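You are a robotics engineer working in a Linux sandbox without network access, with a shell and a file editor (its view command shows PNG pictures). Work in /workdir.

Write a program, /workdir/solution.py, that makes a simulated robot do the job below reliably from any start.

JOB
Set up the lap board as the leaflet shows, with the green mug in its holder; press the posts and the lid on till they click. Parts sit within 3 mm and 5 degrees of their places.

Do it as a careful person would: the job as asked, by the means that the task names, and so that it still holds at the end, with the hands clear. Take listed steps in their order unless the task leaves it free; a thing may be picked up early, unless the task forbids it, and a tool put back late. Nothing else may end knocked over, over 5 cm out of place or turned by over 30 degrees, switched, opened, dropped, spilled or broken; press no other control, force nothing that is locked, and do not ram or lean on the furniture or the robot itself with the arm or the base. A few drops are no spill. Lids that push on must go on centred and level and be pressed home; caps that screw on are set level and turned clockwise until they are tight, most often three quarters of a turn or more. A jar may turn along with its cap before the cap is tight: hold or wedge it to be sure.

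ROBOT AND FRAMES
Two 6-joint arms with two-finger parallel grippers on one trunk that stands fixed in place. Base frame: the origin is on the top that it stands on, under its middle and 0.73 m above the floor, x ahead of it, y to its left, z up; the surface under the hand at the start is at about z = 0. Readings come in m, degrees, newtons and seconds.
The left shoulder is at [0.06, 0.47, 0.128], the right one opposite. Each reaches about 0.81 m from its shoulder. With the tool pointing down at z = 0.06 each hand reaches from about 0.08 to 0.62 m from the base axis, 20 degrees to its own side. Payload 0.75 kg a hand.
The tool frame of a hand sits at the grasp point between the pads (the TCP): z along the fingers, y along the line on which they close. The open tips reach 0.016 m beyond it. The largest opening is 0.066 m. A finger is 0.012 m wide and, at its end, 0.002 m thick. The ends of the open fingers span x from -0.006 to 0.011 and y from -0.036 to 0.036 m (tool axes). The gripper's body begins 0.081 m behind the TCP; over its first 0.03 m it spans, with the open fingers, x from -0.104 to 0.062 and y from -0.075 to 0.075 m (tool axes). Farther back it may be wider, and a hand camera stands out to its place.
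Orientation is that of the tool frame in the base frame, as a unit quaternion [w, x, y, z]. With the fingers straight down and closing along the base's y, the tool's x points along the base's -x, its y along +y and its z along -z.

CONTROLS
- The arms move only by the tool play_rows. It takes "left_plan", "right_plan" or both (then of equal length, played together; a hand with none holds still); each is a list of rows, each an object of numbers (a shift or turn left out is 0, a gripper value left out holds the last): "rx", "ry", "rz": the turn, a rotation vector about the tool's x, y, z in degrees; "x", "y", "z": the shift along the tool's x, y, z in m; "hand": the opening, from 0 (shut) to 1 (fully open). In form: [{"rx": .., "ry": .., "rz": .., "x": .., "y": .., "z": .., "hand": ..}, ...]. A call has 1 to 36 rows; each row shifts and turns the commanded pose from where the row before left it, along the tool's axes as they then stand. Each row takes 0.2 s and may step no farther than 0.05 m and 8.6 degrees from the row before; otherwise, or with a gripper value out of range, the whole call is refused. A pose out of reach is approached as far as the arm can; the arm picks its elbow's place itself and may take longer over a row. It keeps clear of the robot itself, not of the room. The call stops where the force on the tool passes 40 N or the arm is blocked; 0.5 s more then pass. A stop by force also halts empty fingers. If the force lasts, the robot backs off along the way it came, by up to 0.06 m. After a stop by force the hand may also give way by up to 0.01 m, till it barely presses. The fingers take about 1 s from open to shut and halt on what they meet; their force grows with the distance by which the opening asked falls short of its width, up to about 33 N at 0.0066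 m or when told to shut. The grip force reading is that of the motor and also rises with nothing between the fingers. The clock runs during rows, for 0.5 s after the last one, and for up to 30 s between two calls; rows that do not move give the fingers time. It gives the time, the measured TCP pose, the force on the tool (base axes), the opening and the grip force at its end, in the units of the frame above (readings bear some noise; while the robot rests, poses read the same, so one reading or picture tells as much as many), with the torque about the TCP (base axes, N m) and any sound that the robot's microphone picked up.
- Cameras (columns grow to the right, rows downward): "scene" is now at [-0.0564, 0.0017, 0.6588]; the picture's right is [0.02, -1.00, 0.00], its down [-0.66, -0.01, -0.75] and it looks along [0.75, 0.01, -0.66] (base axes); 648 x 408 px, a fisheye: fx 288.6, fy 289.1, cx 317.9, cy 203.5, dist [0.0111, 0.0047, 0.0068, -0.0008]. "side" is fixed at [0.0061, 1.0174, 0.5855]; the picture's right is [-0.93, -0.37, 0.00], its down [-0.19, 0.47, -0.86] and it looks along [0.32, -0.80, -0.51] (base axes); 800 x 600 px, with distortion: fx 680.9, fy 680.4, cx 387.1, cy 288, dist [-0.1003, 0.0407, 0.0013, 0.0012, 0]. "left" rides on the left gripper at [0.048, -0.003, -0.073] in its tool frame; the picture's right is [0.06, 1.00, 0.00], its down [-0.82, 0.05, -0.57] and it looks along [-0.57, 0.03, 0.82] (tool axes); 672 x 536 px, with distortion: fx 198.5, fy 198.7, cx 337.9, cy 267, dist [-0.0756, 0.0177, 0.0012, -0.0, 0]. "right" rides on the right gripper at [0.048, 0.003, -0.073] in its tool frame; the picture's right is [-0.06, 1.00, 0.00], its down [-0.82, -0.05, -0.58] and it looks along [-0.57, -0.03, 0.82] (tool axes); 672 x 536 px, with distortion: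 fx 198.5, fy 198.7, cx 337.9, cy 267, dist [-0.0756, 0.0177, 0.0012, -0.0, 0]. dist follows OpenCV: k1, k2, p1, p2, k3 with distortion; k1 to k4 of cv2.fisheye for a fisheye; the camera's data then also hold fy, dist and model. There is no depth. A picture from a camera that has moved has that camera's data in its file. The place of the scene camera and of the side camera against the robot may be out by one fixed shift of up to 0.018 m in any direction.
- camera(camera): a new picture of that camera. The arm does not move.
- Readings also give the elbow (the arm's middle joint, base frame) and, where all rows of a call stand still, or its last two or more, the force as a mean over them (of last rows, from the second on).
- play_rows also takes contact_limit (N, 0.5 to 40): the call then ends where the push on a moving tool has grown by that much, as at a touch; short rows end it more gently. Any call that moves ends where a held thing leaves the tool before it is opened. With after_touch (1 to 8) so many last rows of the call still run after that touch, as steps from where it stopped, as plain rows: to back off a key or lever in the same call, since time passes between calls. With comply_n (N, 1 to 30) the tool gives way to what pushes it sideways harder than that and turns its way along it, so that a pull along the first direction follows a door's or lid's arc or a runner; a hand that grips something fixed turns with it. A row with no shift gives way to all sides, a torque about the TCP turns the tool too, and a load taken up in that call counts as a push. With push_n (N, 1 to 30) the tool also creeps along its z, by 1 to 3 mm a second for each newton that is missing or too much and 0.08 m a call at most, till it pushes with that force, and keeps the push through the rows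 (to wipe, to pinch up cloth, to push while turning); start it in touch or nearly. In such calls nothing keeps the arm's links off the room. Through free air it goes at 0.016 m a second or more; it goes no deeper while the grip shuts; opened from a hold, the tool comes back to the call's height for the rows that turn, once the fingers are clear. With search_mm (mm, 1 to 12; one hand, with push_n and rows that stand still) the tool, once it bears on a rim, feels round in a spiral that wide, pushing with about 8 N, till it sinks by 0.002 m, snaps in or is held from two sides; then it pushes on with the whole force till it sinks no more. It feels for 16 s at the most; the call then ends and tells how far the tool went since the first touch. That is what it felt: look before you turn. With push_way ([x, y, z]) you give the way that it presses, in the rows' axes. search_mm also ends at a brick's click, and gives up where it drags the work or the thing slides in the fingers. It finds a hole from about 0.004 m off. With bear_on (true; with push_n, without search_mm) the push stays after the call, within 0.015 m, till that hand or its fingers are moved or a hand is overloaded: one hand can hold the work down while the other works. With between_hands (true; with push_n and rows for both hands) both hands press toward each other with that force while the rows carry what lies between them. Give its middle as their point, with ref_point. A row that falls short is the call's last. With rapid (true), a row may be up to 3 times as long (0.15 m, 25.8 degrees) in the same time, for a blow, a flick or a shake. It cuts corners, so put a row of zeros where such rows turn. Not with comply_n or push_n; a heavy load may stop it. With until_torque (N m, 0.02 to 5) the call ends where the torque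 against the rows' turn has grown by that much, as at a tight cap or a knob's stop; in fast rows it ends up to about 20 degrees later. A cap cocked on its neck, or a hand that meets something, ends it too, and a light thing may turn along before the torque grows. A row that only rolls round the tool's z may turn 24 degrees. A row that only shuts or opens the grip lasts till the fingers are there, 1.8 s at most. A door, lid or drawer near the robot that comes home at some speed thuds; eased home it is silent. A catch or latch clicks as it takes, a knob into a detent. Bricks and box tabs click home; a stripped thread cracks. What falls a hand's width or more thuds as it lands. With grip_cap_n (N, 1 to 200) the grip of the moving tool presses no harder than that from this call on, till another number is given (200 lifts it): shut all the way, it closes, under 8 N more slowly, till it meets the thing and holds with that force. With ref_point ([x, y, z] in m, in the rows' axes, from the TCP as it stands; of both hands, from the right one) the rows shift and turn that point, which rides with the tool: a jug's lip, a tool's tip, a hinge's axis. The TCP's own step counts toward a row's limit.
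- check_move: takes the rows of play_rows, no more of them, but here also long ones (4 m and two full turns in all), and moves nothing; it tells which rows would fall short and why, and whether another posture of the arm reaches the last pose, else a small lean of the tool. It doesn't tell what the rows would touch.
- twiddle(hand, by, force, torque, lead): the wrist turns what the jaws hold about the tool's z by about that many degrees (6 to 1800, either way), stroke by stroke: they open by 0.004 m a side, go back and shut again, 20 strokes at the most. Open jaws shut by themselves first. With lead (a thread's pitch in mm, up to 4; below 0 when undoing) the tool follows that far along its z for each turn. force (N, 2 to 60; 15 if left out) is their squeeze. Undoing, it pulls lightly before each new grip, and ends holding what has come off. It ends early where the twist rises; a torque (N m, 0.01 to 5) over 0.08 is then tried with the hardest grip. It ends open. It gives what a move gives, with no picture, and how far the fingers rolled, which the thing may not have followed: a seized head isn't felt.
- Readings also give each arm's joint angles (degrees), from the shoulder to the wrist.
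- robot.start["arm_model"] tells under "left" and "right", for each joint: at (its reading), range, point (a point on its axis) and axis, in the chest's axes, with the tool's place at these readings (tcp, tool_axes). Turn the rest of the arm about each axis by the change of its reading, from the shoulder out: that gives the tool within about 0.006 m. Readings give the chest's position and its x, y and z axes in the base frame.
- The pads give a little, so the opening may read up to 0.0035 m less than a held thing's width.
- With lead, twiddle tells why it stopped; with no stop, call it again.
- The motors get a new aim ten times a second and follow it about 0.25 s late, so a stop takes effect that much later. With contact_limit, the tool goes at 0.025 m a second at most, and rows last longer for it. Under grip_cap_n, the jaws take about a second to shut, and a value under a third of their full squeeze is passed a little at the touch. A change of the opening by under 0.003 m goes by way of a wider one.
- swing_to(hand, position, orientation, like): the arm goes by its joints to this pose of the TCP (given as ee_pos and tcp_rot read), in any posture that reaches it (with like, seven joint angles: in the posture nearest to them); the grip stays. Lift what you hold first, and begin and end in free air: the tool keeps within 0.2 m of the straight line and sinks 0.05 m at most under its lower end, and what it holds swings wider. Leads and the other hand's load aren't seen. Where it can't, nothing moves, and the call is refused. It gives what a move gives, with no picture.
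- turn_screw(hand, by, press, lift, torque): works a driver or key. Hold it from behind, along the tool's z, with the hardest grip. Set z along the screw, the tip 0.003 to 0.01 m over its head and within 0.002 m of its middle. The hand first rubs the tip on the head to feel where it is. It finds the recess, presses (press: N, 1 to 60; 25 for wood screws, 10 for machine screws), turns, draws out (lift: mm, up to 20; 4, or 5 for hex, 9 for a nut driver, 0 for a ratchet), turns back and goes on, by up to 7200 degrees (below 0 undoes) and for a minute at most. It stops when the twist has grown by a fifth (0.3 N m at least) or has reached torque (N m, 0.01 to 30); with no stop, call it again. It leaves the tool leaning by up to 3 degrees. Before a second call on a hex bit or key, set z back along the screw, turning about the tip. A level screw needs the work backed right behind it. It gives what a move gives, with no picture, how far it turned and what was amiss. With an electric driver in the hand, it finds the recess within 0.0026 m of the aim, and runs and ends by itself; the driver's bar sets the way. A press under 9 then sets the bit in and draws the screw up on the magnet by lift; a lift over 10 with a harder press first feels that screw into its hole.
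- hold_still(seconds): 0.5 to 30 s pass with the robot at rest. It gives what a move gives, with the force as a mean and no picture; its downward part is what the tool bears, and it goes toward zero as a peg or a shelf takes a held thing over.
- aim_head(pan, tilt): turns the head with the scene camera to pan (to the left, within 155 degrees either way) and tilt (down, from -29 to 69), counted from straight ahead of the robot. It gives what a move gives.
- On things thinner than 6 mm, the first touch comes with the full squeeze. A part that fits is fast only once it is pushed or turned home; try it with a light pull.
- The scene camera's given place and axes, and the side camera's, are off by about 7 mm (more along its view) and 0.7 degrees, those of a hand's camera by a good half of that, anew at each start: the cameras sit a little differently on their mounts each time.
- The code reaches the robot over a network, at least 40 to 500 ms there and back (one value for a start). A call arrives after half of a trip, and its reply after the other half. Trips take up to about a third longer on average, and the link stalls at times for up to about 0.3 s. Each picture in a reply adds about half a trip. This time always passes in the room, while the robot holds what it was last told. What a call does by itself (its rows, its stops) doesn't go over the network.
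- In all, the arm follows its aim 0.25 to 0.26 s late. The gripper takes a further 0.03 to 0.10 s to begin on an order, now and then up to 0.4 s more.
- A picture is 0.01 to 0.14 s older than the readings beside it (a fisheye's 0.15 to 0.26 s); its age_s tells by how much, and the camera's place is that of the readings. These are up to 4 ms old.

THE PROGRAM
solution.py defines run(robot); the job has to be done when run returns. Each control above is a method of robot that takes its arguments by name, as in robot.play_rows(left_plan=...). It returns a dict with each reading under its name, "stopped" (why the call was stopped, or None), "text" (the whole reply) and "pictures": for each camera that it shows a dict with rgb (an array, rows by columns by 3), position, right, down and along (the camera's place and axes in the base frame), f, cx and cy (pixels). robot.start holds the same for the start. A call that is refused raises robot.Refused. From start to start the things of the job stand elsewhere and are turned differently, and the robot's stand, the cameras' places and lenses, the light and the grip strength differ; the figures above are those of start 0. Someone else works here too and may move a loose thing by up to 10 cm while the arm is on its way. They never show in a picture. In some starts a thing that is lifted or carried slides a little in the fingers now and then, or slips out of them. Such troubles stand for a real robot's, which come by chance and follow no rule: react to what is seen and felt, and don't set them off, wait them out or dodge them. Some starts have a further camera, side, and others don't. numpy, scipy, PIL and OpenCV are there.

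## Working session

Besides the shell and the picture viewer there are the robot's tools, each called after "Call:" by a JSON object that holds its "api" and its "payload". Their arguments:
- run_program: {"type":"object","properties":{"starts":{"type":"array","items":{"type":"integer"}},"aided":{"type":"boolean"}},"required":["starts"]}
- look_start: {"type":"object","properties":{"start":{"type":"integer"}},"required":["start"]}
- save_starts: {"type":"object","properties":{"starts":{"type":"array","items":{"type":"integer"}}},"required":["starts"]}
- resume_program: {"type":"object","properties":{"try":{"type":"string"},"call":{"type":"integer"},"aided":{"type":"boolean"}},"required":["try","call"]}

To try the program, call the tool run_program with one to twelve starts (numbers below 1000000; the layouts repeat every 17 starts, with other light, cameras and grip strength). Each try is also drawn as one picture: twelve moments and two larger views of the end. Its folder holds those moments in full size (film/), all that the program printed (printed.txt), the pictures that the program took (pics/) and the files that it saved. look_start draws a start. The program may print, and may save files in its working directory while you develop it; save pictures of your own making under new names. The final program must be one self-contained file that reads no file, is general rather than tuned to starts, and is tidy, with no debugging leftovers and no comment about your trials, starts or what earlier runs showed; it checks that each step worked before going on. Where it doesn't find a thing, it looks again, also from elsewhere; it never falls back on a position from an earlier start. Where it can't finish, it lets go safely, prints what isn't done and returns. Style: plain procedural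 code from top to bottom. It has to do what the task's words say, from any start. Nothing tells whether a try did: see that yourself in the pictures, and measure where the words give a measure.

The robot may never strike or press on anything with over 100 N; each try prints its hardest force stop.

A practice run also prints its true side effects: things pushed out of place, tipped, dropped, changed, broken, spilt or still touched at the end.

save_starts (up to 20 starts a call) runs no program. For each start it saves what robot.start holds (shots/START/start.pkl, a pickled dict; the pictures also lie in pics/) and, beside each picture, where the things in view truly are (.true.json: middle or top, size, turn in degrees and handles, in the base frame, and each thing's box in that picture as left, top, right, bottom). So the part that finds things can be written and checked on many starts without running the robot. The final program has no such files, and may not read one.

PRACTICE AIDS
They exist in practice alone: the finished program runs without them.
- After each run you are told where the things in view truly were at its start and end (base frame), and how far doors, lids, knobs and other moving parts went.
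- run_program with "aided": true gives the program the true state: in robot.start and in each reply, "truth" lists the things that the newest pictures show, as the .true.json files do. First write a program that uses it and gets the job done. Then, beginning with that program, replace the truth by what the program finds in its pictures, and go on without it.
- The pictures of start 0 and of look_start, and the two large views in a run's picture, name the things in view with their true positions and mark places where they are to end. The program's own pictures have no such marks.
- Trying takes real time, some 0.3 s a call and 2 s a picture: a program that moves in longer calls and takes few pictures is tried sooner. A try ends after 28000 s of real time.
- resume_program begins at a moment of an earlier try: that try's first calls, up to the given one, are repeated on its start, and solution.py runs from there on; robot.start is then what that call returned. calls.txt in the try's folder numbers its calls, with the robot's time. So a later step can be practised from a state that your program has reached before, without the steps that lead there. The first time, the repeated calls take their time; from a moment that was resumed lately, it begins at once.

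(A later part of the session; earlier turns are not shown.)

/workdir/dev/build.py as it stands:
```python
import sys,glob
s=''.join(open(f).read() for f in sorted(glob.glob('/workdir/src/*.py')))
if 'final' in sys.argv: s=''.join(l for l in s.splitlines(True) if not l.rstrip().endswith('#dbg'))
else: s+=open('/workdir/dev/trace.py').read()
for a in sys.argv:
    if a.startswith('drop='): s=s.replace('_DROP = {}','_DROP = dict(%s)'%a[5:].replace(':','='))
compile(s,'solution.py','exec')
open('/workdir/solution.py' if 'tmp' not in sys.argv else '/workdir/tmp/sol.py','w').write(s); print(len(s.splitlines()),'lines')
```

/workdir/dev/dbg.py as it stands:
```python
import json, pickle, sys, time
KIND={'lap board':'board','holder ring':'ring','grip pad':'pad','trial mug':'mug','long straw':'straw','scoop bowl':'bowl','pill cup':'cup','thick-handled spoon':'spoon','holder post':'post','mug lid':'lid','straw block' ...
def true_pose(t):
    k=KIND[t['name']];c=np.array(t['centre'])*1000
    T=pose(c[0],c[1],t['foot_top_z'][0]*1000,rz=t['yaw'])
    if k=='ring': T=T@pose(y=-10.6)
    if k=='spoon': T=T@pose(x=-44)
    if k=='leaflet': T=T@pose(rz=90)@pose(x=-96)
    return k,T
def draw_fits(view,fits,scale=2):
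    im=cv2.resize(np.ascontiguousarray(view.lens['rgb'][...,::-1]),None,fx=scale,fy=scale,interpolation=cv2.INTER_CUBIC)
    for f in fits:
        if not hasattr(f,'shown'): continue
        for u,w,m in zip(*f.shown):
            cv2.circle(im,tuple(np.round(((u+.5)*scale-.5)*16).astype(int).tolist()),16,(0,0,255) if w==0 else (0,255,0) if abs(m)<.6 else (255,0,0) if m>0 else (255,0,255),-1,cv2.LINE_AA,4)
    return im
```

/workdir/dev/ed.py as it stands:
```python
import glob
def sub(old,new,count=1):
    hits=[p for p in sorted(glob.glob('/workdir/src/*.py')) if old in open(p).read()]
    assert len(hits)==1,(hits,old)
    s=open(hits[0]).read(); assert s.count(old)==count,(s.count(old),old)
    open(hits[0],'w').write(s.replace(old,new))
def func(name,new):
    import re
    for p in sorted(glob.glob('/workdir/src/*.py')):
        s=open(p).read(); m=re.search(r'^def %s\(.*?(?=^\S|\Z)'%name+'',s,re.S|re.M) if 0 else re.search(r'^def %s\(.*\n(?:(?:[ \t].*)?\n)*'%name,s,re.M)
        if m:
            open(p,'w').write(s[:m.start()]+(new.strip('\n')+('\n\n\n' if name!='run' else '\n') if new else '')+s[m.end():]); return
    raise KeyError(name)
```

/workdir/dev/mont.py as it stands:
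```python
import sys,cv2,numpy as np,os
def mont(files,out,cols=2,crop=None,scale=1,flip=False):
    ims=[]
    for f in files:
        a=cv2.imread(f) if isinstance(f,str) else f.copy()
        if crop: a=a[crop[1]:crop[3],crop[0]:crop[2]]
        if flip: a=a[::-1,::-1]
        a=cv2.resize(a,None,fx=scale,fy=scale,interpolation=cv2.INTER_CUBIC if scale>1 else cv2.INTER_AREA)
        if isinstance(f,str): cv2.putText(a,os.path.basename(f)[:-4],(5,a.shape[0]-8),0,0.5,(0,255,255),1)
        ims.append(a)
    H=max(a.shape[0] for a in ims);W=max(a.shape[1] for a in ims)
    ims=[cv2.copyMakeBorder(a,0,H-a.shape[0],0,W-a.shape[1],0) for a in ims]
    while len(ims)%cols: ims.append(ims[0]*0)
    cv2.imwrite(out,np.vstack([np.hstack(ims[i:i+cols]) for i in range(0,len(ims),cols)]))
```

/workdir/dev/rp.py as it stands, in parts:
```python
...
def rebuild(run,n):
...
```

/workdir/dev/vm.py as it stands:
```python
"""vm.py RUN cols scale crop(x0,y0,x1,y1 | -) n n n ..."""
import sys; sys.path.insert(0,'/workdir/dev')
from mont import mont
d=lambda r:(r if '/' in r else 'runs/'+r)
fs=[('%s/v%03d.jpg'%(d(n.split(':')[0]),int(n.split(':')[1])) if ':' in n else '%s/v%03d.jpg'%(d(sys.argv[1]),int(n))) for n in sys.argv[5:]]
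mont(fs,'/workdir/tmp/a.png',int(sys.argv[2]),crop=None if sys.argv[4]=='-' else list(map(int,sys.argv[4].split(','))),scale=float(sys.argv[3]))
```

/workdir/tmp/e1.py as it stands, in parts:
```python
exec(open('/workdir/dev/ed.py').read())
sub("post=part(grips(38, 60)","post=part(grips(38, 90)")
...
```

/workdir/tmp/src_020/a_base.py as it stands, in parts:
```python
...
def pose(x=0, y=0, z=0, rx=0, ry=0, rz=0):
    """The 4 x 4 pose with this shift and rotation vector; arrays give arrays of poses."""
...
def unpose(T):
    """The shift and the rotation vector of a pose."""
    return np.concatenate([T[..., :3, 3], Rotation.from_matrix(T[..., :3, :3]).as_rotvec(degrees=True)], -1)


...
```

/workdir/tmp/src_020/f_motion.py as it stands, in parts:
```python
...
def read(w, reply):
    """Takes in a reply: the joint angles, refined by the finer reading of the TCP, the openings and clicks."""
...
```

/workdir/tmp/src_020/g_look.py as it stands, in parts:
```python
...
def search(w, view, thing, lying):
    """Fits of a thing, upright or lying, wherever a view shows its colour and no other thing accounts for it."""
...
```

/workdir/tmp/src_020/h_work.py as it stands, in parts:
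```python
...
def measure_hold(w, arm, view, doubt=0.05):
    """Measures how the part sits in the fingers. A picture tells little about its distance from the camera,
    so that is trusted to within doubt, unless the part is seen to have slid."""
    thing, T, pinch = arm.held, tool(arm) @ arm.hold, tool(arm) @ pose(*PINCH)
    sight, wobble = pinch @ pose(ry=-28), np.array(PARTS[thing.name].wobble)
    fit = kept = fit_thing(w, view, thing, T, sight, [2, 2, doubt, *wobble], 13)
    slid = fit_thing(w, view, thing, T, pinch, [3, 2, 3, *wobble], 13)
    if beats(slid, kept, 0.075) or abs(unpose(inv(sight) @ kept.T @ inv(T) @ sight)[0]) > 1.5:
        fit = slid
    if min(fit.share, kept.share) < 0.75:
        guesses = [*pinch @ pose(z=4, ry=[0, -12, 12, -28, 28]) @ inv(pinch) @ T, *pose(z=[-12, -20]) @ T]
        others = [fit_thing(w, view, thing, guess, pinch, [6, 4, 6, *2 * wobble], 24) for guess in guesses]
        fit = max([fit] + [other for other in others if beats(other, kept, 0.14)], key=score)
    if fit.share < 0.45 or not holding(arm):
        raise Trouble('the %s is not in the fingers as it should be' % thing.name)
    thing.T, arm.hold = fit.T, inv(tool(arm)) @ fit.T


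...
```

View /workdir/tmp/a.png

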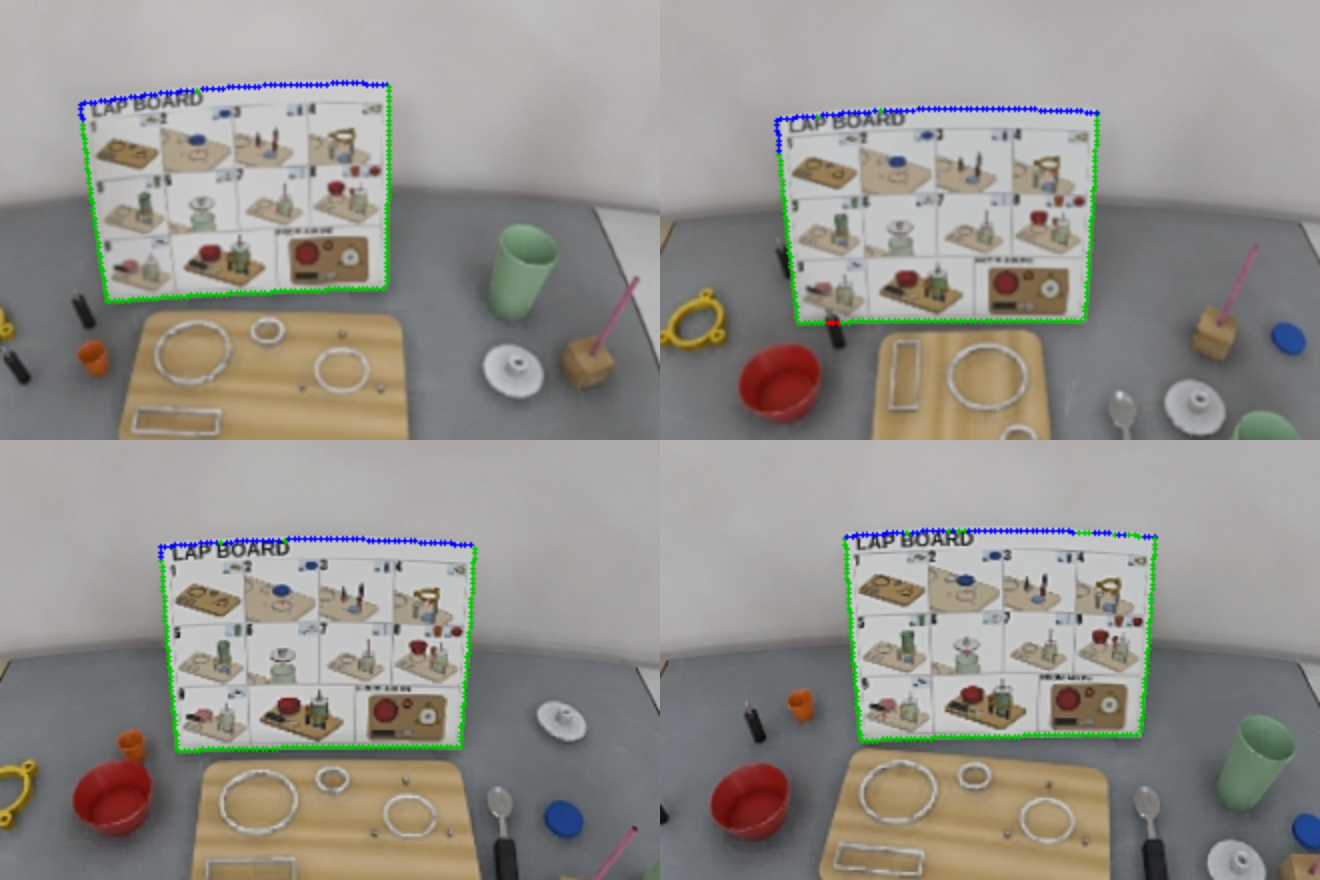

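```bash
cd /workdir && python dev/vm.py 020_start149 2 0.6 300,0,1000,700 352 355; awk -F'[][ ]' '$2>=365 && $2<=375' runs/020_start149/log.txt | grep -v "fit \|PARK" | cut -c1-160 | tail -10
```

```text
[368 542] CLEAR_HAND right
[371 549]     move l 21 at [259.8 470.9 365.8] miss [0.7 0.  2. ] [-0.48  0.12 -0.46  0.49  0.06 -0.06] F [ 0.3 -0.7  1.7] open 40.7
[371 549] SURVEY
[373 550] LOOK scene v373
[373 550]   search cup (False,) share 0.97 [178. -26.   0.   0.   0.   0.] n 40 ERR [2.4 1.6 0. ] yaw 0.0 tilt 0.0/0 z [0.0, 0.038] 0.1s
[373 550] PICK left cup
[373 550] APPROACH left cup
[374 553]    fingers (60,) -> 59.8 0.0
[374 553]    plan left cup cost 2.8 tilt 20 [ 0.  0. 26.]
[375 558]     move l 21 at [177.2 -24.8  74.4] miss [-1.2  1.6 -1.6] [-0.17 -0.1   0.46  0.24 -0.15 -0.47] F [ 0.6  2.1 -0.7] open 59.8
```

View /workdir/tmp/a.png

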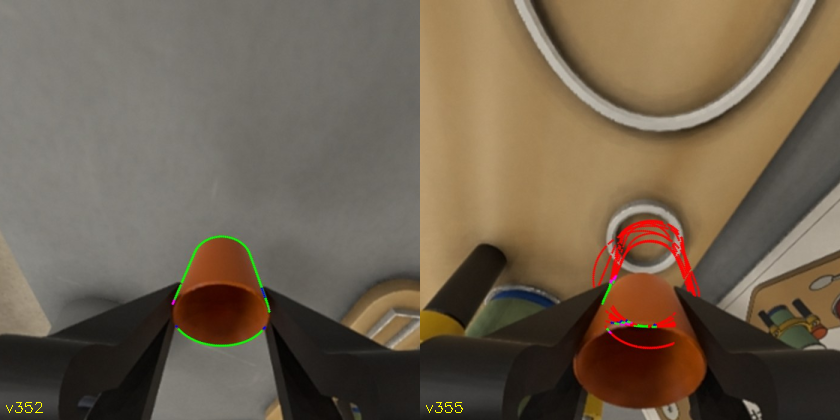

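```bash
cd /workdir && export OMP_NUM_THREADS=1 OPENBLAS_NUM_THREADS=1; python - <<'E'
exec(open('dev/ed.py').read())
sub("*pose(z=[-12, -20]) @ T]","*pose(z=[-12, -20, 20]) @ T]")
E
cat > tmp/t55.py <<'E'
exec(open('dev/rp.py').read())
w,arm,view,v=rebuild('020_start149',355); h=arm.hold.copy()
measure_hold(w,arm,view); print(unpose(inv(h)@arm.hold))
E
python tmp/t55.py; grep -n -B2 -A14 "_DROP.get" dev/trace.py | cut -c1-200
```

```text
[  0.34   0.35  30.15 -10.71  -2.35   0.01]
101-    t = arm.held
102-    if t and not hasattr(t, 'fate'):
103:        p = _DROP.get(t.name, _DROP.get('all', 0)); t.fate = _D.rng.choice(['lift', 'way'], p=[1 - _DROP.get('way', 0), _DROP.get('way', 0)]) if _D.rng.random() < p else None
104-    if t and t.fate == mode: t.fate = None; return True
105-def _open(w, arm):
106:    a = _D.rng.uniform(0, 7); P = pose(*apply(tool(arm), PINCH)[0]); k = _DROP.get('tilt', 0) * dict(cup=2.2, straw=.7).get(arm.held.name, 1)
107-    for a in a + np.arange(7) * bool(k):
108-        T = pose(z=15) @ P @ pose(rx=k * np.cos(a), ry=k * np.sin(a)) @ inv(P) @ tool(arm); q = solve_joints(arm, T)
109-        if k and leeway(arm, q) > 0 and clearance(w, arm, q, arm.opening, arm.held) > 10: travel(w, arm, q); break
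110-    _say('INJECTED DROP', arm.held.name, (tool(arm) @ arm.hold)[:3, 3].round()); set_fingers(w, arm, arm.opening + 9); set_fingers(w, arm, 0)
111-@_wrap('follow')
112-def _(g, w, arm, way, *a, **k):
113-    if _DROP and len(way) > 6 and _slip(w, arm, 'lift' if a else 'way'):
114-        n = int(len(way) * (_D.rng.uniform(.6, .95) if a else _D.rng.uniform(.1, .8))) + 1; n = min(n, len(way) - 1); g(w, arm, way[:n], *a, **k); _open(w, arm); way = way[n:]
115-    g(w, arm, way, *a, **k)
116-@_wrap('run')
117-def _(g, robot):
118-    _D.log = open(_D.dir + '/log.txt', 'w'); t0 = time.time(); _D.rng = np.random.default_rng(int(robot.start['pictures']['scene']['rgb'].sum()))
119-    try: g(_Robot(robot))
120-    except Exception: _say(traceback.format_exc()); print(traceback.format_exc()[-700:])
```

```bash
cd /workdir && python dev/build.py drop=all:0.15,post:0.08,ring:0.4,mug:0.25,lid:0.25,way:1.0 && grep -n "^_DROP" solution.py
```

```text
1588 lines
1565:_DROP = dict(all=0.15,post=0.08,ring=0.4,mug=0.25,lid=0.25,way=1.0)
```

Call:
{"api": "run_program", "payload": {"starts": [154,155,156,157,158,159,160,161,162,163,164,165], "aided": true}}

```text
start 154: the program ran to its end; ended at 487 s after 323 calls; force stops 0; side effects: none; picture: runs/021_start154/film.png
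truly, at the start (base frame, m): lap board middle [0.289, -0.006, 0.014], turned -85.0 degrees; holder ring middle [0.341, 0.441, 0.008], turned 51.0 degrees; grip pad middle [0.293, -0.282, 0.006], turned -92.0 degrees; trial mug middle [0.416, -0.438, 0.063], turned -29.0 degrees; long straw middle [0.288, -0.465, 0.1], turned -112.0 degrees; scoop bowl middle [0.34, 0.262, 0.023], turned -93.0 degrees; pill cup middle [0.508, 0.265, 0.019], turned 146.0 degrees; thick-handled spoon middle [0.525, -0.285, 0.013], turned -170.0 degrees; holder post middle [0.185, 0.32, 0.04], turned 89.0 degrees; holder post middle [0.088, 0.242, 0.04], turned -92.0 degrees; holder post middle [0.128, 0.363, 0.04], turned -15.0 degrees; mug lid middle [0.055, -0.277, 0.016], turned 1.0 degrees; leaflet middle [0.559, -0.021, 0.133], turned -88.0 degrees; straw block middle [0.288, -0.465, 0.023], turned -112.0 degrees
truly, at the end (base frame, m): lap board middle [0.288, -0.006, 0.014], turned -85.0 degrees; holder ring middle [0.304, -0.094, 0.084], turned 35.0 degrees; grip pad middle [0.31, -0.103, 0.024], turned -77.0 degrees; trial mug middle [0.248, -0.399, 0.037], turned 97.0 degrees; long straw middle [0.288, -0.466, 0.1], turned -112.0 degrees; scoop bowl middle [0.34, 0.262, 0.023], turned -93.0 degrees; pill cup middle [0.508, 0.265, 0.019], turned 146.0 degrees; thick-handled spoon middle [0.525, -0.285, 0.013], turned -170.0 degrees; holder post middle [0.366, -0.097, 0.058], turned -154.0 degrees; holder post middle [0.286, -0.154, 0.058], turned -177.0 degrees; holder post middle [0.277, -0.056, 0.058], turned -150.0 degrees; mug lid middle [0.055, -0.277, 0.016], turned 1.0 degrees; straw block middle [0.288, -0.466, 0.023], turned -112.0 degrees
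Trouble: the mug is not in the fingers as it should be
Trouble: stopped in row 11 (right hand): the held thing left the tool; the commanded pose is now the measured one
Trouble: the left arm cannot get at the mug
Trouble: the left arm cannot get at the mug
Trouble: the left arm cannot get at the mug
Trouble: the left arm cannot get at the mug
Trouble: the left arm cannot get at the mug
Trouble: the left arm cannot get at the mug
Trouble: the left arm cannot get at the mug
Trouble: the left arm cannot get at the mug
Trouble: the left arm cannot get at the mug
Not done: mug, lid, straw, cup, bowl, spoon

start 155: the program ran to its end; ended at 470 s after 294 calls; force stops 0; side effects: none; picture: runs/021_start155/film.png
truly, at the start (base frame, m): lap board middle [0.242, 0.023, 0.014], turned -179.0 degrees; holder ring middle [0.45, 0.428, 0.008], turned 148.0 degrees; grip pad middle [0.431, -0.478, 0.006], turned -167.0 degrees; trial mug middle [0.185, -0.314, 0.063], turned 86.0 degrees; long straw middle [0.419, -0.339, 0.1], turned -118.0 degrees; scoop bowl middle [0.326, 0.26, 0.023], turned -92.0 degrees; pill cup middle [0.134, 0.354, 0.019], turned -80.0 degrees; thick-handled spoon middle [0.228, -0.183, 0.013], turned 0.0 degrees; holder post middle [0.414, 0.199, 0.04], turned 76.0 degrees; holder post middle [0.152, 0.164, 0.04], turned -8.0 degrees; holder post middle [0.56, 0.304, 0.04], turned -129.0 degrees; mug lid middle [0.304, -0.287, 0.016], turned -106.0 degrees; leaflet middle [0.547, 0.057, 0.133], turned -90.0 degrees; straw block middle [0.419, -0.339, 0.023], turned -118.0 degrees
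truly, at the end (base frame, m): lap board middle [0.242, 0.023, 0.014], turned -179.0 degrees; holder ring middle [0.135, 0.014, 0.084], turned 61.0 degrees; grip pad middle [0.145, 0.009, 0.024], turned -106.0 degrees; trial mug middle [0.365, -0.116, 0.037], turned -78.0 degrees; long straw middle [0.419, -0.339, 0.1], turned -118.0 degrees; scoop bowl middle [0.326, 0.26, 0.023], turned -92.0 degrees; pill cup middle [0.134, 0.354, 0.019], turned -80.0 degrees; thick-handled spoon middle [0.228, -0.183, 0.013], turned 0.0 degrees; holder post middle [0.193, 0.038, 0.058], turned -12.0 degrees; holder post middle [0.146, -0.048, 0.058], turned -7.0 degrees; holder post middle [0.095, 0.036, 0.058], turned 132.0 degrees; mug lid middle [0.304, -0.287, 0.016], turned -106.0 degrees; straw block middle [0.419, -0.339, 0.023], turned -118.0 degrees
Trouble: the mug is not in the fingers as it should be
Trouble: the left arm cannot get at the mug
Trouble: the left arm cannot get at the mug
Trouble: the left arm cannot get at the mug
Trouble: the left arm cannot get at the mug
Trouble: the left arm cannot get at the mug
Trouble: the left arm cannot get at the mug
Trouble: the left arm cannot get at the mug
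Trouble: the left arm cannot get at the mug
Trouble: the left arm cannot get at the mug
Trouble: the left arm cannot get at the mug
Not done: mug, lid, straw, cup, bowl, spoon

start 156: the program ran to its end; ended at 740 s after 475 calls; force stops 0; side effects: none; picture: runs/021_start156/film.png
truly, at the start (base frame, m): lap board middle [0.324, 0.078, 0.014], turned -89.0 degrees; holder ring middle [0.082, 0.263, 0.008], turned 109.0 degrees; grip pad middle [0.146, -0.08, 0.006], turned 172.0 degrees; trial mug middle [0.393, -0.366, 0.063], turned -106.0 degrees; long straw middle [0.231, -0.228, 0.1], turned -53.0 degrees; scoop bowl middle [0.364, 0.369, 0.023], turned -4.0 degrees; pill cup middle [0.313, 0.539, 0.019], turned -144.0 degrees; thick-handled spoon middle [0.354, -0.146, 0.013], turned 3.0 degrees; holder post middle [0.227, 0.343, 0.04], turned 122.0 degrees; holder post middle [0.573, 0.358, 0.04], turned 43.0 degrees; holder post middle [0.231, 0.393, 0.04], turned -81.0 degrees; mug lid middle [0.101, -0.321, 0.016], turned 50.0 degrees; straw block middle [0.231, -0.228, 0.023], turned -53.0 degrees; leaflet middle [0.569, -0.033, 0.133], turned -92.0 degrees
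truly, at the end (base frame, m): lap board middle [0.324, 0.078, 0.014], turned -89.0 degrees; holder ring middle [0.332, -0.011, 0.084], turned 31.0 degrees; grip pad middle [0.337, -0.02, 0.024], turned 174.0 degrees; trial mug middle [0.338, -0.021, 0.092], turned -25.0 degrees; long straw middle [0.231, -0.228, 0.1], turned -53.0 degrees; scoop bowl middle [0.364, 0.369, 0.023], turned -4.0 degrees; pill cup middle [0.313, 0.539, 0.019], turned -144.0 degrees; thick-handled spoon middle [0.354, -0.146, 0.013], turned 3.0 degrees; holder post middle [0.395, -0.019, 0.058], turned 174.0 degrees; holder post middle [0.31, -0.07, 0.058], turned -36.0 degrees; holder post middle [0.308, 0.029, 0.058], turned 104.0 degrees; mug lid middle [0.209, -0.111, 0.02], turned 142.0 degrees; cutlery grip middle [0.35, -0.726, 0.054], turned -99.0 degrees; straw block middle [0.231, -0.228, 0.023], turned -53.0 degrees
Trouble: the post is not in the fingers as it should be
Trouble: the ring is not in the fingers as it should be
Trouble: the lid is not in the fingers as it should be
Trouble: the lid is not between the fingers
Trouble: the right hand does not get to its place
Trouble: the lid is not between the fingers
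Trouble: the lid is not between the fingers
Trouble: the lid is not between the fingers
Trouble: the right hand does not get to its place
Trouble: the lid is not between the fingers
Trouble: the left arm cannot get at the lid
Trouble: the left arm cannot get at the lid
Trouble: the left arm cannot get at the lid
Not done: lid, straw, cup, bowl, spoon

start 157: the program ran to its end; ended at 699 s after 400 calls; force stops 0; side effects: none; picture: runs/021_start157/film.png
truly, at the start (base frame, m): lap board middle [0.196, -0.028, 0.014], turned 86.0 degrees; holder ring middle [0.445, 0.415, 0.008], turned 88.0 degrees; grip pad middle [0.431, -0.454, 0.006], turned 106.0 degrees; trial mug middle [0.503, -0.326, 0.063], turned 141.0 degrees; long straw middle [0.329, -0.374, 0.1], turned -67.0 degrees; scoop bowl middle [0.338, 0.247, 0.023], turned -69.0 degrees; pill cup middle [0.169, 0.239, 0.019], turned -113.0 degrees; thick-handled spoon middle [0.322, -0.268, 0.013], turned 0.0 degrees; holder post middle [0.279, 0.405, 0.04], turned 74.0 degrees; holder post middle [0.474, 0.272, 0.04], turned -143.0 degrees; holder post middle [0.158, 0.383, 0.04], turned 45.0 degrees; mug lid middle [0.142, -0.301, 0.016], turned -75.0 degrees; straw block middle [0.329, -0.374, 0.023], turned -67.0 degrees; leaflet middle [0.541, -0.025, 0.133], turned -89.0 degrees; cutlery grip middle [0.35, -0.826, 0.054], turned -99.0 degrees
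truly, at the end (base frame, m): lap board middle [0.196, -0.028, 0.014], turned 86.0 degrees; holder ring middle [0.196, 0.079, 0.084], turned -34.0 degrees; grip pad middle [0.19, 0.071, 0.024], turned -178.0 degrees; trial mug middle [0.191, 0.069, 0.092], turned -97.0 degrees; long straw middle [0.329, -0.374, 0.1], turned -67.0 degrees; scoop bowl middle [0.338, 0.247, 0.023], turned -69.0 degrees; pill cup middle [0.169, 0.239, 0.019], turned -113.0 degrees; thick-handled spoon middle [0.322, -0.268, 0.013], turned 0.0 degrees; holder post middle [0.215, 0.02, 0.058], turned -3.0 degrees; holder post middle [0.133, 0.075, 0.058], turned -57.0 degrees; holder post middle [0.221, 0.118, 0.058], turned -48.0 degrees; mug lid middle [0.172, -0.123, 0.038], turned -56.0 degrees; straw block middle [0.329, -0.374, 0.023], turned -67.0 degrees
Trouble: stopped in row 10 (left hand): the held thing left the tool; the commanded pose is now the measured one
Trouble: the mug is not in the fingers as it should be
Trouble: the mug is not between the fingers
Trouble: the lid is not in the fingers as it should be
Trouble: the right arm cannot get at the lid
Trouble: the left arm cannot get at the lid
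Trouble: the left arm cannot get at the lid
Trouble: the left arm cannot get at the lid
Trouble: the left arm cannot get at the lid
Trouble: the left arm cannot get at the lid
Trouble: the left arm cannot get at the lid
Trouble: the left arm cannot get at the lid
Trouble: the left arm cannot get at the lid
Trouble: the left arm cannot get at the lid
Not done: lid, straw, cup, bowl, spoon

start 158: the program ran to its end; ended at 950 s after 578 calls; force stops 0; side effects: none; picture: runs/021_start158/film.png
truly, at the start (base frame, m): lap board middle [0.258, 0.083, 0.014], turned 90.0 degrees; holder ring middle [0.333, 0.545, 0.008], turned 7.0 degrees; grip pad middle [0.263, -0.423, 0.006], turned -155.0 degrees; trial mug middle [0.129, -0.265, 0.063], turned -132.0 degrees; long straw middle [0.365, -0.292, 0.1], turned -100.0 degrees; scoop bowl middle [0.394, 0.357, 0.023], turned -88.0 degrees; pill cup middle [0.202, 0.406, 0.019], turned -76.0 degrees; thick-handled spoon middle [0.261, -0.135, 0.013], turned 1.0 degrees; holder post middle [0.447, 0.199, 0.04], turned 47.0 degrees; holder post middle [0.429, 0.133, 0.04], turned -67.0 degrees; holder post middle [0.462, 0.489, 0.04], turned 56.0 degrees; mug lid middle [0.261, -0.241, 0.016], turned -102.0 degrees; leaflet middle [0.587, 0.128, 0.133], turned -91.0 degrees; straw block middle [0.365, -0.292, 0.023], turned -100.0 degrees
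truly, at the end (base frame, m): lap board middle [0.257, 0.081, 0.014], turned 90.0 degrees; holder ring middle [0.25, 0.171, 0.084], turned -150.0 degrees; grip pad middle [0.245, 0.18, 0.024], turned 166.0 degrees; trial mug middle [0.245, 0.182, 0.092], turned -130.0 degrees; long straw middle [0.245, 0.183, 0.128], turned 13.0 degrees; scoop bowl middle [0.223, -0.019, 0.041], turned 166.0 degrees; pill cup middle [0.186, 0.079, 0.037], turned -126.0 degrees; thick-handled spoon middle [0.329, 0.02, 0.031], turned 90.0 degrees; holder post middle [0.187, 0.179, 0.058], turned 77.0 degrees; holder post middle [0.272, 0.229, 0.058], turned -106.0 degrees; holder post middle [0.273, 0.13, 0.058], turned -4.0 degrees; mug lid middle [0.245, 0.182, 0.163], turned 4.0 degrees; straw block middle [0.365, -0.291, 0.023], turned -100.0 degrees; cutlery grip middle [0.35, -0.726, 0.054], turned -99.0 degrees
Trouble: the ring is not in the fingers as it should be
Trouble: the ring is not where it was
Trouble: the ring is not between the fingers
The lap board is set up.

start 159: the program ran to its end; ended at 870 s after 524 calls; force stops 0; side effects: none; picture: runs/021_start159/film.png
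truly, at the start (base frame, m): lap board middle [0.341, 0.006, 0.014], turned -96.0 degrees; holder ring middle [0.115, 0.319, 0.008], turned 115.0 degrees; grip pad middle [0.337, -0.487, 0.006], turned -7.0 degrees; trial mug middle [0.404, -0.381, 0.063], turned 61.0 degrees; long straw middle [0.249, -0.436, 0.1], turned -93.0 degrees; scoop bowl middle [0.365, 0.301, 0.023], turned -120.0 degrees; pill cup middle [0.555, 0.267, 0.019], turned -39.0 degrees; thick-handled spoon middle [0.307, -0.229, 0.013], turned -3.0 degrees; holder post middle [0.361, 0.456, 0.04], turned 127.0 degrees; holder post middle [0.077, 0.045, 0.04], turned 21.0 degrees; holder post middle [0.51, 0.331, 0.04], turned 73.0 degrees; mug lid middle [0.276, -0.345, 0.016], turned -6.0 degrees; leaflet middle [0.596, -0.037, 0.133], turned -88.0 degrees; straw block middle [0.249, -0.436, 0.023], turned -93.0 degrees
truly, at the end (base frame, m): lap board middle [0.341, 0.007, 0.014], turned -96.0 degrees; holder ring middle [0.353, -0.093, 0.084], turned -96.0 degrees; grip pad middle [0.342, -0.091, 0.024], turned -143.0 degrees; trial mug middle [0.342, -0.092, 0.092], turned 77.0 degrees; long straw middle [0.342, -0.092, 0.128], turned -53.0 degrees; scoop bowl middle [0.386, 0.102, 0.041], turned 173.0 degrees; pill cup middle [0.41, 0.001, 0.037], turned -86.0 degrees; thick-handled spoon middle [0.276, 0.075, 0.031], turned -97.0 degrees; holder post middle [0.319, -0.04, 0.058], turned 70.0 degrees; holder post middle [0.399, -0.099, 0.058], turned -47.0 degrees; holder post middle [0.308, -0.138, 0.058], turned 27.0 degrees; mug lid middle [0.342, -0.092, 0.163], turned 11.0 degrees; straw block middle [0.249, -0.436, 0.023], turned -93.0 degrees
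Trouble: the pad is not in the fingers as it should be
Trouble: the spoon is not in the fingers as it should be
Trouble: the spoon does not sit well
The lap board is set up.

start 160: the program ran to its end; ended at 894 s after 576 calls; force stops 0; side effects: none; picture: runs/021_start160/film.png
truly, at the start (base frame, m): lap board middle [0.337, -0.03, 0.014], turned -89.0 degrees; holder ring middle [0.408, 0.459, 0.008], turned -126.0 degrees; grip pad middle [0.36, -0.354, 0.006], turned -10.0 degrees; trial mug middle [0.211, -0.45, 0.063], turned -47.0 degrees; long straw middle [0.215, -0.327, 0.1], turned -101.0 degrees; scoop bowl middle [0.369, 0.268, 0.023], turned 86.0 degrees; pill cup middle [0.469, 0.264, 0.019], turned 81.0 degrees; thick-handled spoon middle [0.311, -0.252, 0.013], turned -4.0 degrees; holder post middle [0.175, 0.343, 0.04], turned 100.0 degrees; holder post middle [0.194, 0.228, 0.04], turned 64.0 degrees; holder post middle [0.139, 0.018, 0.04], turned 1.0 degrees; mug lid middle [0.555, -0.402, 0.016], turned 54.0 degrees; straw block middle [0.215, -0.327, 0.023], turned -101.0 degrees; leaflet middle [0.576, -0.007, 0.133], turned -89.0 degrees; cutlery grip middle [0.35, -0.826, 0.054], turned -99.0 degrees
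truly, at the end (base frame, m): lap board middle [0.337, -0.03, 0.014], turned -89.0 degrees; holder ring middle [0.361, -0.128, 0.084], turned -89.0 degrees; grip pad middle [0.351, -0.127, 0.024], turned 20.0 degrees; trial mug middle [0.349, -0.128, 0.092], turned 136.0 degrees; long straw middle [0.348, -0.129, 0.128], turned -73.0 degrees; scoop bowl middle [0.371, 0.071, 0.041], turned 107.0 degrees; pill cup middle [0.405, -0.027, 0.037], turned 93.0 degrees; thick-handled spoon middle [0.263, 0.028, 0.031], turned -89.0 degrees; holder post middle [0.321, -0.078, 0.058], turned 70.0 degrees; holder post middle [0.408, -0.126, 0.058], turned -26.0 degrees; holder post middle [0.323, -0.177, 0.058], turned 21.0 degrees; mug lid middle [0.349, -0.128, 0.163], turned 154.0 degrees; straw block middle [0.215, -0.327, 0.023], turned -101.0 degrees
Trouble: the mug is not in the fingers as it should be
Trouble: the lid is not in the fingers as it should be
Trouble: the straw is not in the fingers as it should be
Trouble: the cup is not in the fingers as it should be
Trouble: the left arm cannot get at the cup
Trouble: the left arm cannot get at the cup
Trouble: the left hand does not get to its place
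The lap board is set up.

start 161: the program ran to its end; ended at 793 s after 513 calls; force stops 0; side effects: none; picture: runs/021_start161/film.png
truly, at the start (base frame, m): lap board middle [0.349, 0.074, 0.014], turned -88.0 degrees; holder ring middle [0.213, 0.555, 0.008], turned 105.0 degrees; grip pad middle [0.264, -0.295, 0.006], turned -126.0 degrees; trial mug middle [0.244, -0.423, 0.063], turned 35.0 degrees; long straw middle [0.364, -0.301, 0.1], turned -80.0 degrees; scoop bowl middle [0.307, 0.388, 0.023], turned -96.0 degrees; pill cup middle [0.499, 0.33, 0.019], turned -123.0 degrees; thick-handled spoon middle [0.303, -0.164, 0.013], turned -1.0 degrees; holder post middle [0.105, 0.117, 0.04], turned -167.0 degrees; holder post middle [0.529, 0.261, 0.04], turned -157.0 degrees; holder post middle [0.432, 0.455, 0.04], turned -55.0 degrees; mug lid middle [0.12, -0.183, 0.016], turned -93.0 degrees; straw block middle [0.364, -0.301, 0.023], turned -80.0 degrees; leaflet middle [0.589, -0.039, 0.133], turned -90.0 degrees
truly, at the end (base frame, m): lap board middle [0.349, 0.074, 0.014], turned -88.0 degrees; holder ring middle [0.376, -0.023, 0.084], turned -88.0 degrees; grip pad middle [0.364, -0.022, 0.024], turned -114.0 degrees; trial mug middle [0.366, -0.023, 0.092], turned 129.0 degrees; long straw middle [0.366, -0.022, 0.128], turned -56.0 degrees; scoop bowl middle [0.38, 0.176, 0.041], turned -84.0 degrees; pill cup middle [0.419, 0.079, 0.037], turned -72.0 degrees; thick-handled spoon middle [0.275, 0.131, 0.031], turned -88.0 degrees; holder post middle [0.338, -0.074, 0.058], turned 175.0 degrees; holder post middle [0.334, 0.025, 0.058], turned 165.0 degrees; holder post middle [0.421, -0.021,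 0.058], turned -103.0 degrees; mug lid middle [0.366, -0.023, 0.163], turned -122.0 degrees; straw block middle [0.365, -0.301, 0.023], turned -80.0 degrees; cutlery grip middle [0.35, -0.726, 0.054], turned -99.0 degrees
Trouble: the spoon is not in the fingers as it should be
The lap board is set up.

start 162: the program ran to its end; ended at 854 s after 533 calls; force stops 0; side effects: none; picture: runs/021_start162/film.png
truly, at the start (base frame, m): lap board middle [0.36, 0.082, 0.014], turned -88.0 degrees; holder ring middle [0.381, 0.563, 0.008], turned 76.0 degrees; grip pad middle [0.324, -0.266, 0.006], turned -34.0 degrees; trial mug middle [0.197, -0.354, 0.063], turned 119.0 degrees; long straw middle [0.333, -0.382, 0.1], turned -104.0 degrees; scoop bowl middle [0.255, 0.359, 0.023], turned -89.0 degrees; pill cup middle [0.444, 0.353, 0.019], turned -99.0 degrees; thick-handled spoon middle [0.482, -0.256, 0.013], turned 143.0 degrees; holder post middle [0.277, 0.476, 0.04], turned 98.0 degrees; holder post middle [0.125, 0.128, 0.04], turned 136.0 degrees; holder post middle [0.161, 0.298, 0.04], turned -144.0 degrees; mug lid middle [0.092, -0.186, 0.016], turned -68.0 degrees; straw block middle [0.333, -0.382, 0.023], turned -104.0 degrees; leaflet middle [0.612, 0.067, 0.133], turned -92.0 degrees
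truly, at the end (base frame, m): lap board middle [0.36, 0.082, 0.014], turned -88.0 degrees; holder ring middle [0.37, -0.007, 0.084], turned 32.0 degrees; grip pad middle [0.375, -0.016, 0.024], turned -22.0 degrees; trial mug middle [0.375, -0.016, 0.092], turned -160.0 degrees; long straw middle [0.375, -0.017, 0.128], turned -66.0 degrees; scoop bowl middle [0.39, 0.184, 0.041], turned -49.0 degrees; pill cup middle [0.43, 0.087, 0.037], turned -45.0 degrees; thick-handled spoon middle [0.286, 0.138, 0.031], turned -88.0 degrees; holder post middle [0.349, -0.066, 0.058], turned -40.0 degrees; holder post middle [0.433, -0.014, 0.058], turned 78.0 degrees; holder post middle [0.345, 0.033, 0.058], turned -82.0 degrees; mug lid middle [0.375, -0.016, 0.163], turned -51.0 degrees; straw block middle [0.333, -0.383, 0.023], turned -104.0 degrees; cutlery grip middle [0.35, -0.726, 0.054], turned -99.0 degrees
Trouble: the ring is not in the fingers as it should be
Trouble: the lid is not in the fingers as it should be
The lap board is set up.

start 163: the program ran to its end; ended at 816 s after 504 calls; force stops 0; side effects: none; picture: runs/021_start163/film.png
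truly, at the start (base frame, m): lap board middle [0.262, -0.005, 0.014], turned 165.0 degrees; holder ring middle [0.412, 0.464, 0.008], turned 123.0 degrees; grip pad middle [0.196, -0.489, 0.006], turned 146.0 degrees; trial mug middle [0.353, -0.352, 0.063], turned -83.0 degrees; long straw middle [0.464, -0.353, 0.1], turned -55.0 degrees; scoop bowl middle [0.295, 0.292, 0.023], turned -98.0 degrees; pill cup middle [0.427, 0.281, 0.019], turned -31.0 degrees; thick-handled spoon middle [0.289, -0.236, 0.013], turned -4.0 degrees; holder post middle [0.273, 0.488, 0.04], turned 168.0 degrees; holder post middle [0.093, 0.188, 0.04], turned -125.0 degrees; holder post middle [0.054, 0.247, 0.04], turned -95.0 degrees; mug lid middle [0.086, -0.297, 0.016], turned -23.0 degrees; leaflet middle [0.593, -0.015, 0.133], turned -86.0 degrees; straw block middle [0.464, -0.353, 0.023], turned -55.0 degrees
truly, at the end (base frame, m): lap board middle [0.262, -0.005, 0.014], turned 165.0 degrees; holder ring middle [0.162, -0.001, 0.084], turned 165.0 degrees; grip pad middle [0.164, 0.01, 0.024], turned -139.0 degrees; trial mug middle [0.163, 0.01, 0.092], turned 65.0 degrees; long straw middle [0.164, 0.011, 0.128], turned 0.0 degrees; scoop bowl middle [0.35, -0.064, 0.041], turned -50.0 degrees; pill cup middle [0.246, -0.073, 0.037], turned -75.0 degrees; thick-handled spoon middle [0.337, 0.049, 0.031], turned 165.0 degrees; holder post middle [0.124, 0.049, 0.058], turned 124.0 degrees; holder post middle [0.149, -0.046, 0.058], turned -150.0 degrees; holder post middle [0.219, 0.024, 0.058], turned 0.0 degrees; mug lid middle [0.163, 0.01, 0.163], turned -58.0 degrees; straw block middle [0.463, -0.353, 0.023], turned -55.0 degrees
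Trouble: the mug is not in the fingers as it should be
Trouble: the left arm cannot get at the mug
Trouble: the left arm cannot get at the mug
Trouble: the mug is not where it was
The lap board is set up.

start 164: the program ran to its end; ended at 788 s after 435 calls; force stops 0; side effects: none; picture: runs/021_start164/film.png
truly, at the start (base frame, m): lap board middle [0.329, 0.061, 0.014], turned -92.0 degrees; holder ring middle [0.42, 0.53, 0.008], turned 53.0 degrees; grip pad middle [0.123, -0.35, 0.006], turned -45.0 degrees; trial mug middle [0.472, -0.29, 0.063], turned 40.0 degrees; long straw middle [0.353, -0.38, 0.1], turned -70.0 degrees; scoop bowl middle [0.064, 0.163, 0.023], turned 17.0 degrees; pill cup middle [0.356, 0.298, 0.019], turned -139.0 degrees; thick-handled spoon middle [0.135, -0.181, 0.013], turned 108.0 degrees; holder post middle [0.436, 0.332, 0.04], turned -108.0 degrees; holder post middle [0.145, 0.281, 0.04], turned 59.0 degrees; holder post middle [0.34, 0.413, 0.04], turned -118.0 degrees; mug lid middle [0.347, -0.273, 0.016], turned 15.0 degrees; leaflet middle [0.581, 0.107, 0.133], turned -88.0 degrees; straw block middle [0.353, -0.38, 0.023], turned -70.0 degrees
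truly, at the end (base frame, m): lap board middle [0.329, 0.061, 0.014], turned -92.0 degrees; holder ring middle [0.333, -0.028, 0.084], turned 28.0 degrees; grip pad middle [0.338, -0.037, 0.024], turned -96.0 degrees; trial mug middle [0.339, -0.037, 0.092], turned 88.0 degrees; long straw middle [0.339, -0.037, 0.128], turned -23.0 degrees; scoop bowl middle [0.365, 0.159, 0.041], turned 94.0 degrees; pill cup middle [0.397, 0.06, 0.037], turned -41.0 degrees; thick-handled spoon middle [0.258, 0.122, 0.031], turned -92.0 degrees; holder post middle [0.308, -0.086, 0.058], turned -169.0 degrees; holder post middle [0.311, 0.013, 0.058], turned 67.0 degrees; holder post middle [0.395, -0.039, 0.058], turned -149.0 degrees; mug lid middle [0.339, -0.037, 0.163], turned 33.0 degrees; straw block middle [0.353, -0.379, 0.023], turned -70.0 degrees; cutlery grip middle [0.35, -0.726, 0.054], turned -99.0 degrees
The lap board is set up.

start 165: the program ran to its end; ended at 223 s after 135 calls; force stops 0; side effects: none; picture: runs/021_start165/film.png
truly, at the start (base frame, m): lap board middle [0.268, 0.08, 0.014], turned 2.0 degrees; holder ring middle [0.112, 0.315, 0.008], turned 153.0 degrees; grip pad middle [0.096, -0.344, 0.006], turned 166.0 degrees; trial mug middle [0.391, -0.4, 0.063], turned -136.0 degrees; long straw middle [0.393, -0.267, 0.1], turned -113.0 degrees; scoop bowl middle [0.359, 0.37, 0.023], turned -86.0 degrees; pill cup middle [0.524, 0.395, 0.019], turned -81.0 degrees; thick-handled spoon middle [0.309, -0.111, 0.013], turned -1.0 degrees; holder post middle [0.48, 0.32, 0.04], turned 85.0 degrees; holder post middle [0.198, 0.565, 0.04], turned 168.0 degrees; holder post middle [0.271, 0.504, 0.04],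 turned -15.0 degrees; mug lid middle [0.095, -0.174, 0.016], turned -2.0 degrees; straw block middle [0.393, -0.267, 0.023], turned -113.0 degrees; cutlery grip middle [0.35, -0.726, 0.054], turned -99.0 degrees; cutlery grip middle [0.35, -0.794, 0.054], turned -94.0 degrees; cutlery grip middle [0.35, -0.862, 0.054], turned -84.0 degrees
truly, at the end (base frame, m): lap board middle [0.268, 0.08, 0.014], turned 2.0 degrees; holder ring middle [0.112, 0.315, 0.008], turned 153.0 degrees; grip pad middle [0.278, -0.144, 0.029], turned -160.0 degrees; trial mug middle [0.391, -0.4, 0.063], turned -136.0 degrees; long straw middle [0.393, -0.267, 0.1], turned -113.0 degrees; scoop bowl middle [0.359, 0.37, 0.023], turned -86.0 degrees; pill cup middle [0.524, 0.395, 0.019], turned -81.0 degrees; thick-handled spoon middle [0.309, -0.112, 0.013], turned -1.0 degrees; holder post middle [0.48, 0.32, 0.04], turned 85.0 degrees; holder post middle [0.198, 0.565, 0.04], turned 168.0 degrees; holder post middle [0.271, 0.504, 0.04], turned -15.0 degrees; mug lid middle [0.095, -0.174, 0.016], turned -2.0 degrees; cutlery grip middle [0.35, -0.726, 0.054], turned -99.0 degrees; straw block middle [0.393, -0.267, 0.023], turned -113.0 degrees
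Trouble: the pad is not in the fingers as it should be
Trouble: the right arm cannot get at the pad
Trouble: the left arm cannot get at the pad
Trouble: the left arm cannot get at the pad
Trouble: the left arm cannot get at the pad
Trouble: the left arm cannot get at the pad
Trouble: the left arm cannot get at the pad
Trouble: the left arm cannot get at the pad
Trouble: the left arm cannot get at the pad
Not done: pad, post, post, post, ring, mug, lid, straw, cup, bowl, spoon
```

```bash
cd /workdir; python - <<'E'
import re,glob
n=0; seen=set()
for d in sorted(glob.glob('runs/0[12]*_*')):
    try: L=open(d+'/log.txt').read().splitlines()
    except: continue
    n+=1; cur=''; out=[]
    for i,l in enumerate(L):
        m=re.search(r'\] PICK (\w+) (\w+)',l)
        if m: cur=m[2]
        if 'TEXT' in l and 'left the tool' in l and not any('INJECTED' in x for x in L[max(i-4,0):i]):
            ph=re.search(r'TROUBLE (\w+)',L[i+1]); row=re.search(r'row (\d+)',l)
            out.append('%s/%s/r%s%s'%(cur,ph[1] if ph else '?',row[1] if row else '', '/THUD' if 'thud' in l+L[i+3] else ''))
    if out: print(d[5:].replace('_start',':'),*out,end=' | ')
print(n)
E
```

```text
016:109 pad/seat/r3 | 017:121 ring/pick/r8 | 018:123 post/place/r17 | 018:125 post/place/r9/THUD | 018:126 mug/place/r13/THUD | 018:127 lid/pick/r8 | 018:131 post/place/r10/THUD | 018:133 pad/place/r9/THUD | 019:123 ring/place/r25/THUD | 019:143 ring/pick/r8 | 020:123 post/place/r10 | 020:145 lid/pick/r8 lid/place/r8 | 020:147 bowl/place/r8 | 020:148 bowl/place/r11/THUD | 021:154 mug/place/r11 | 021:157 post/pick/r10 | 95
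```

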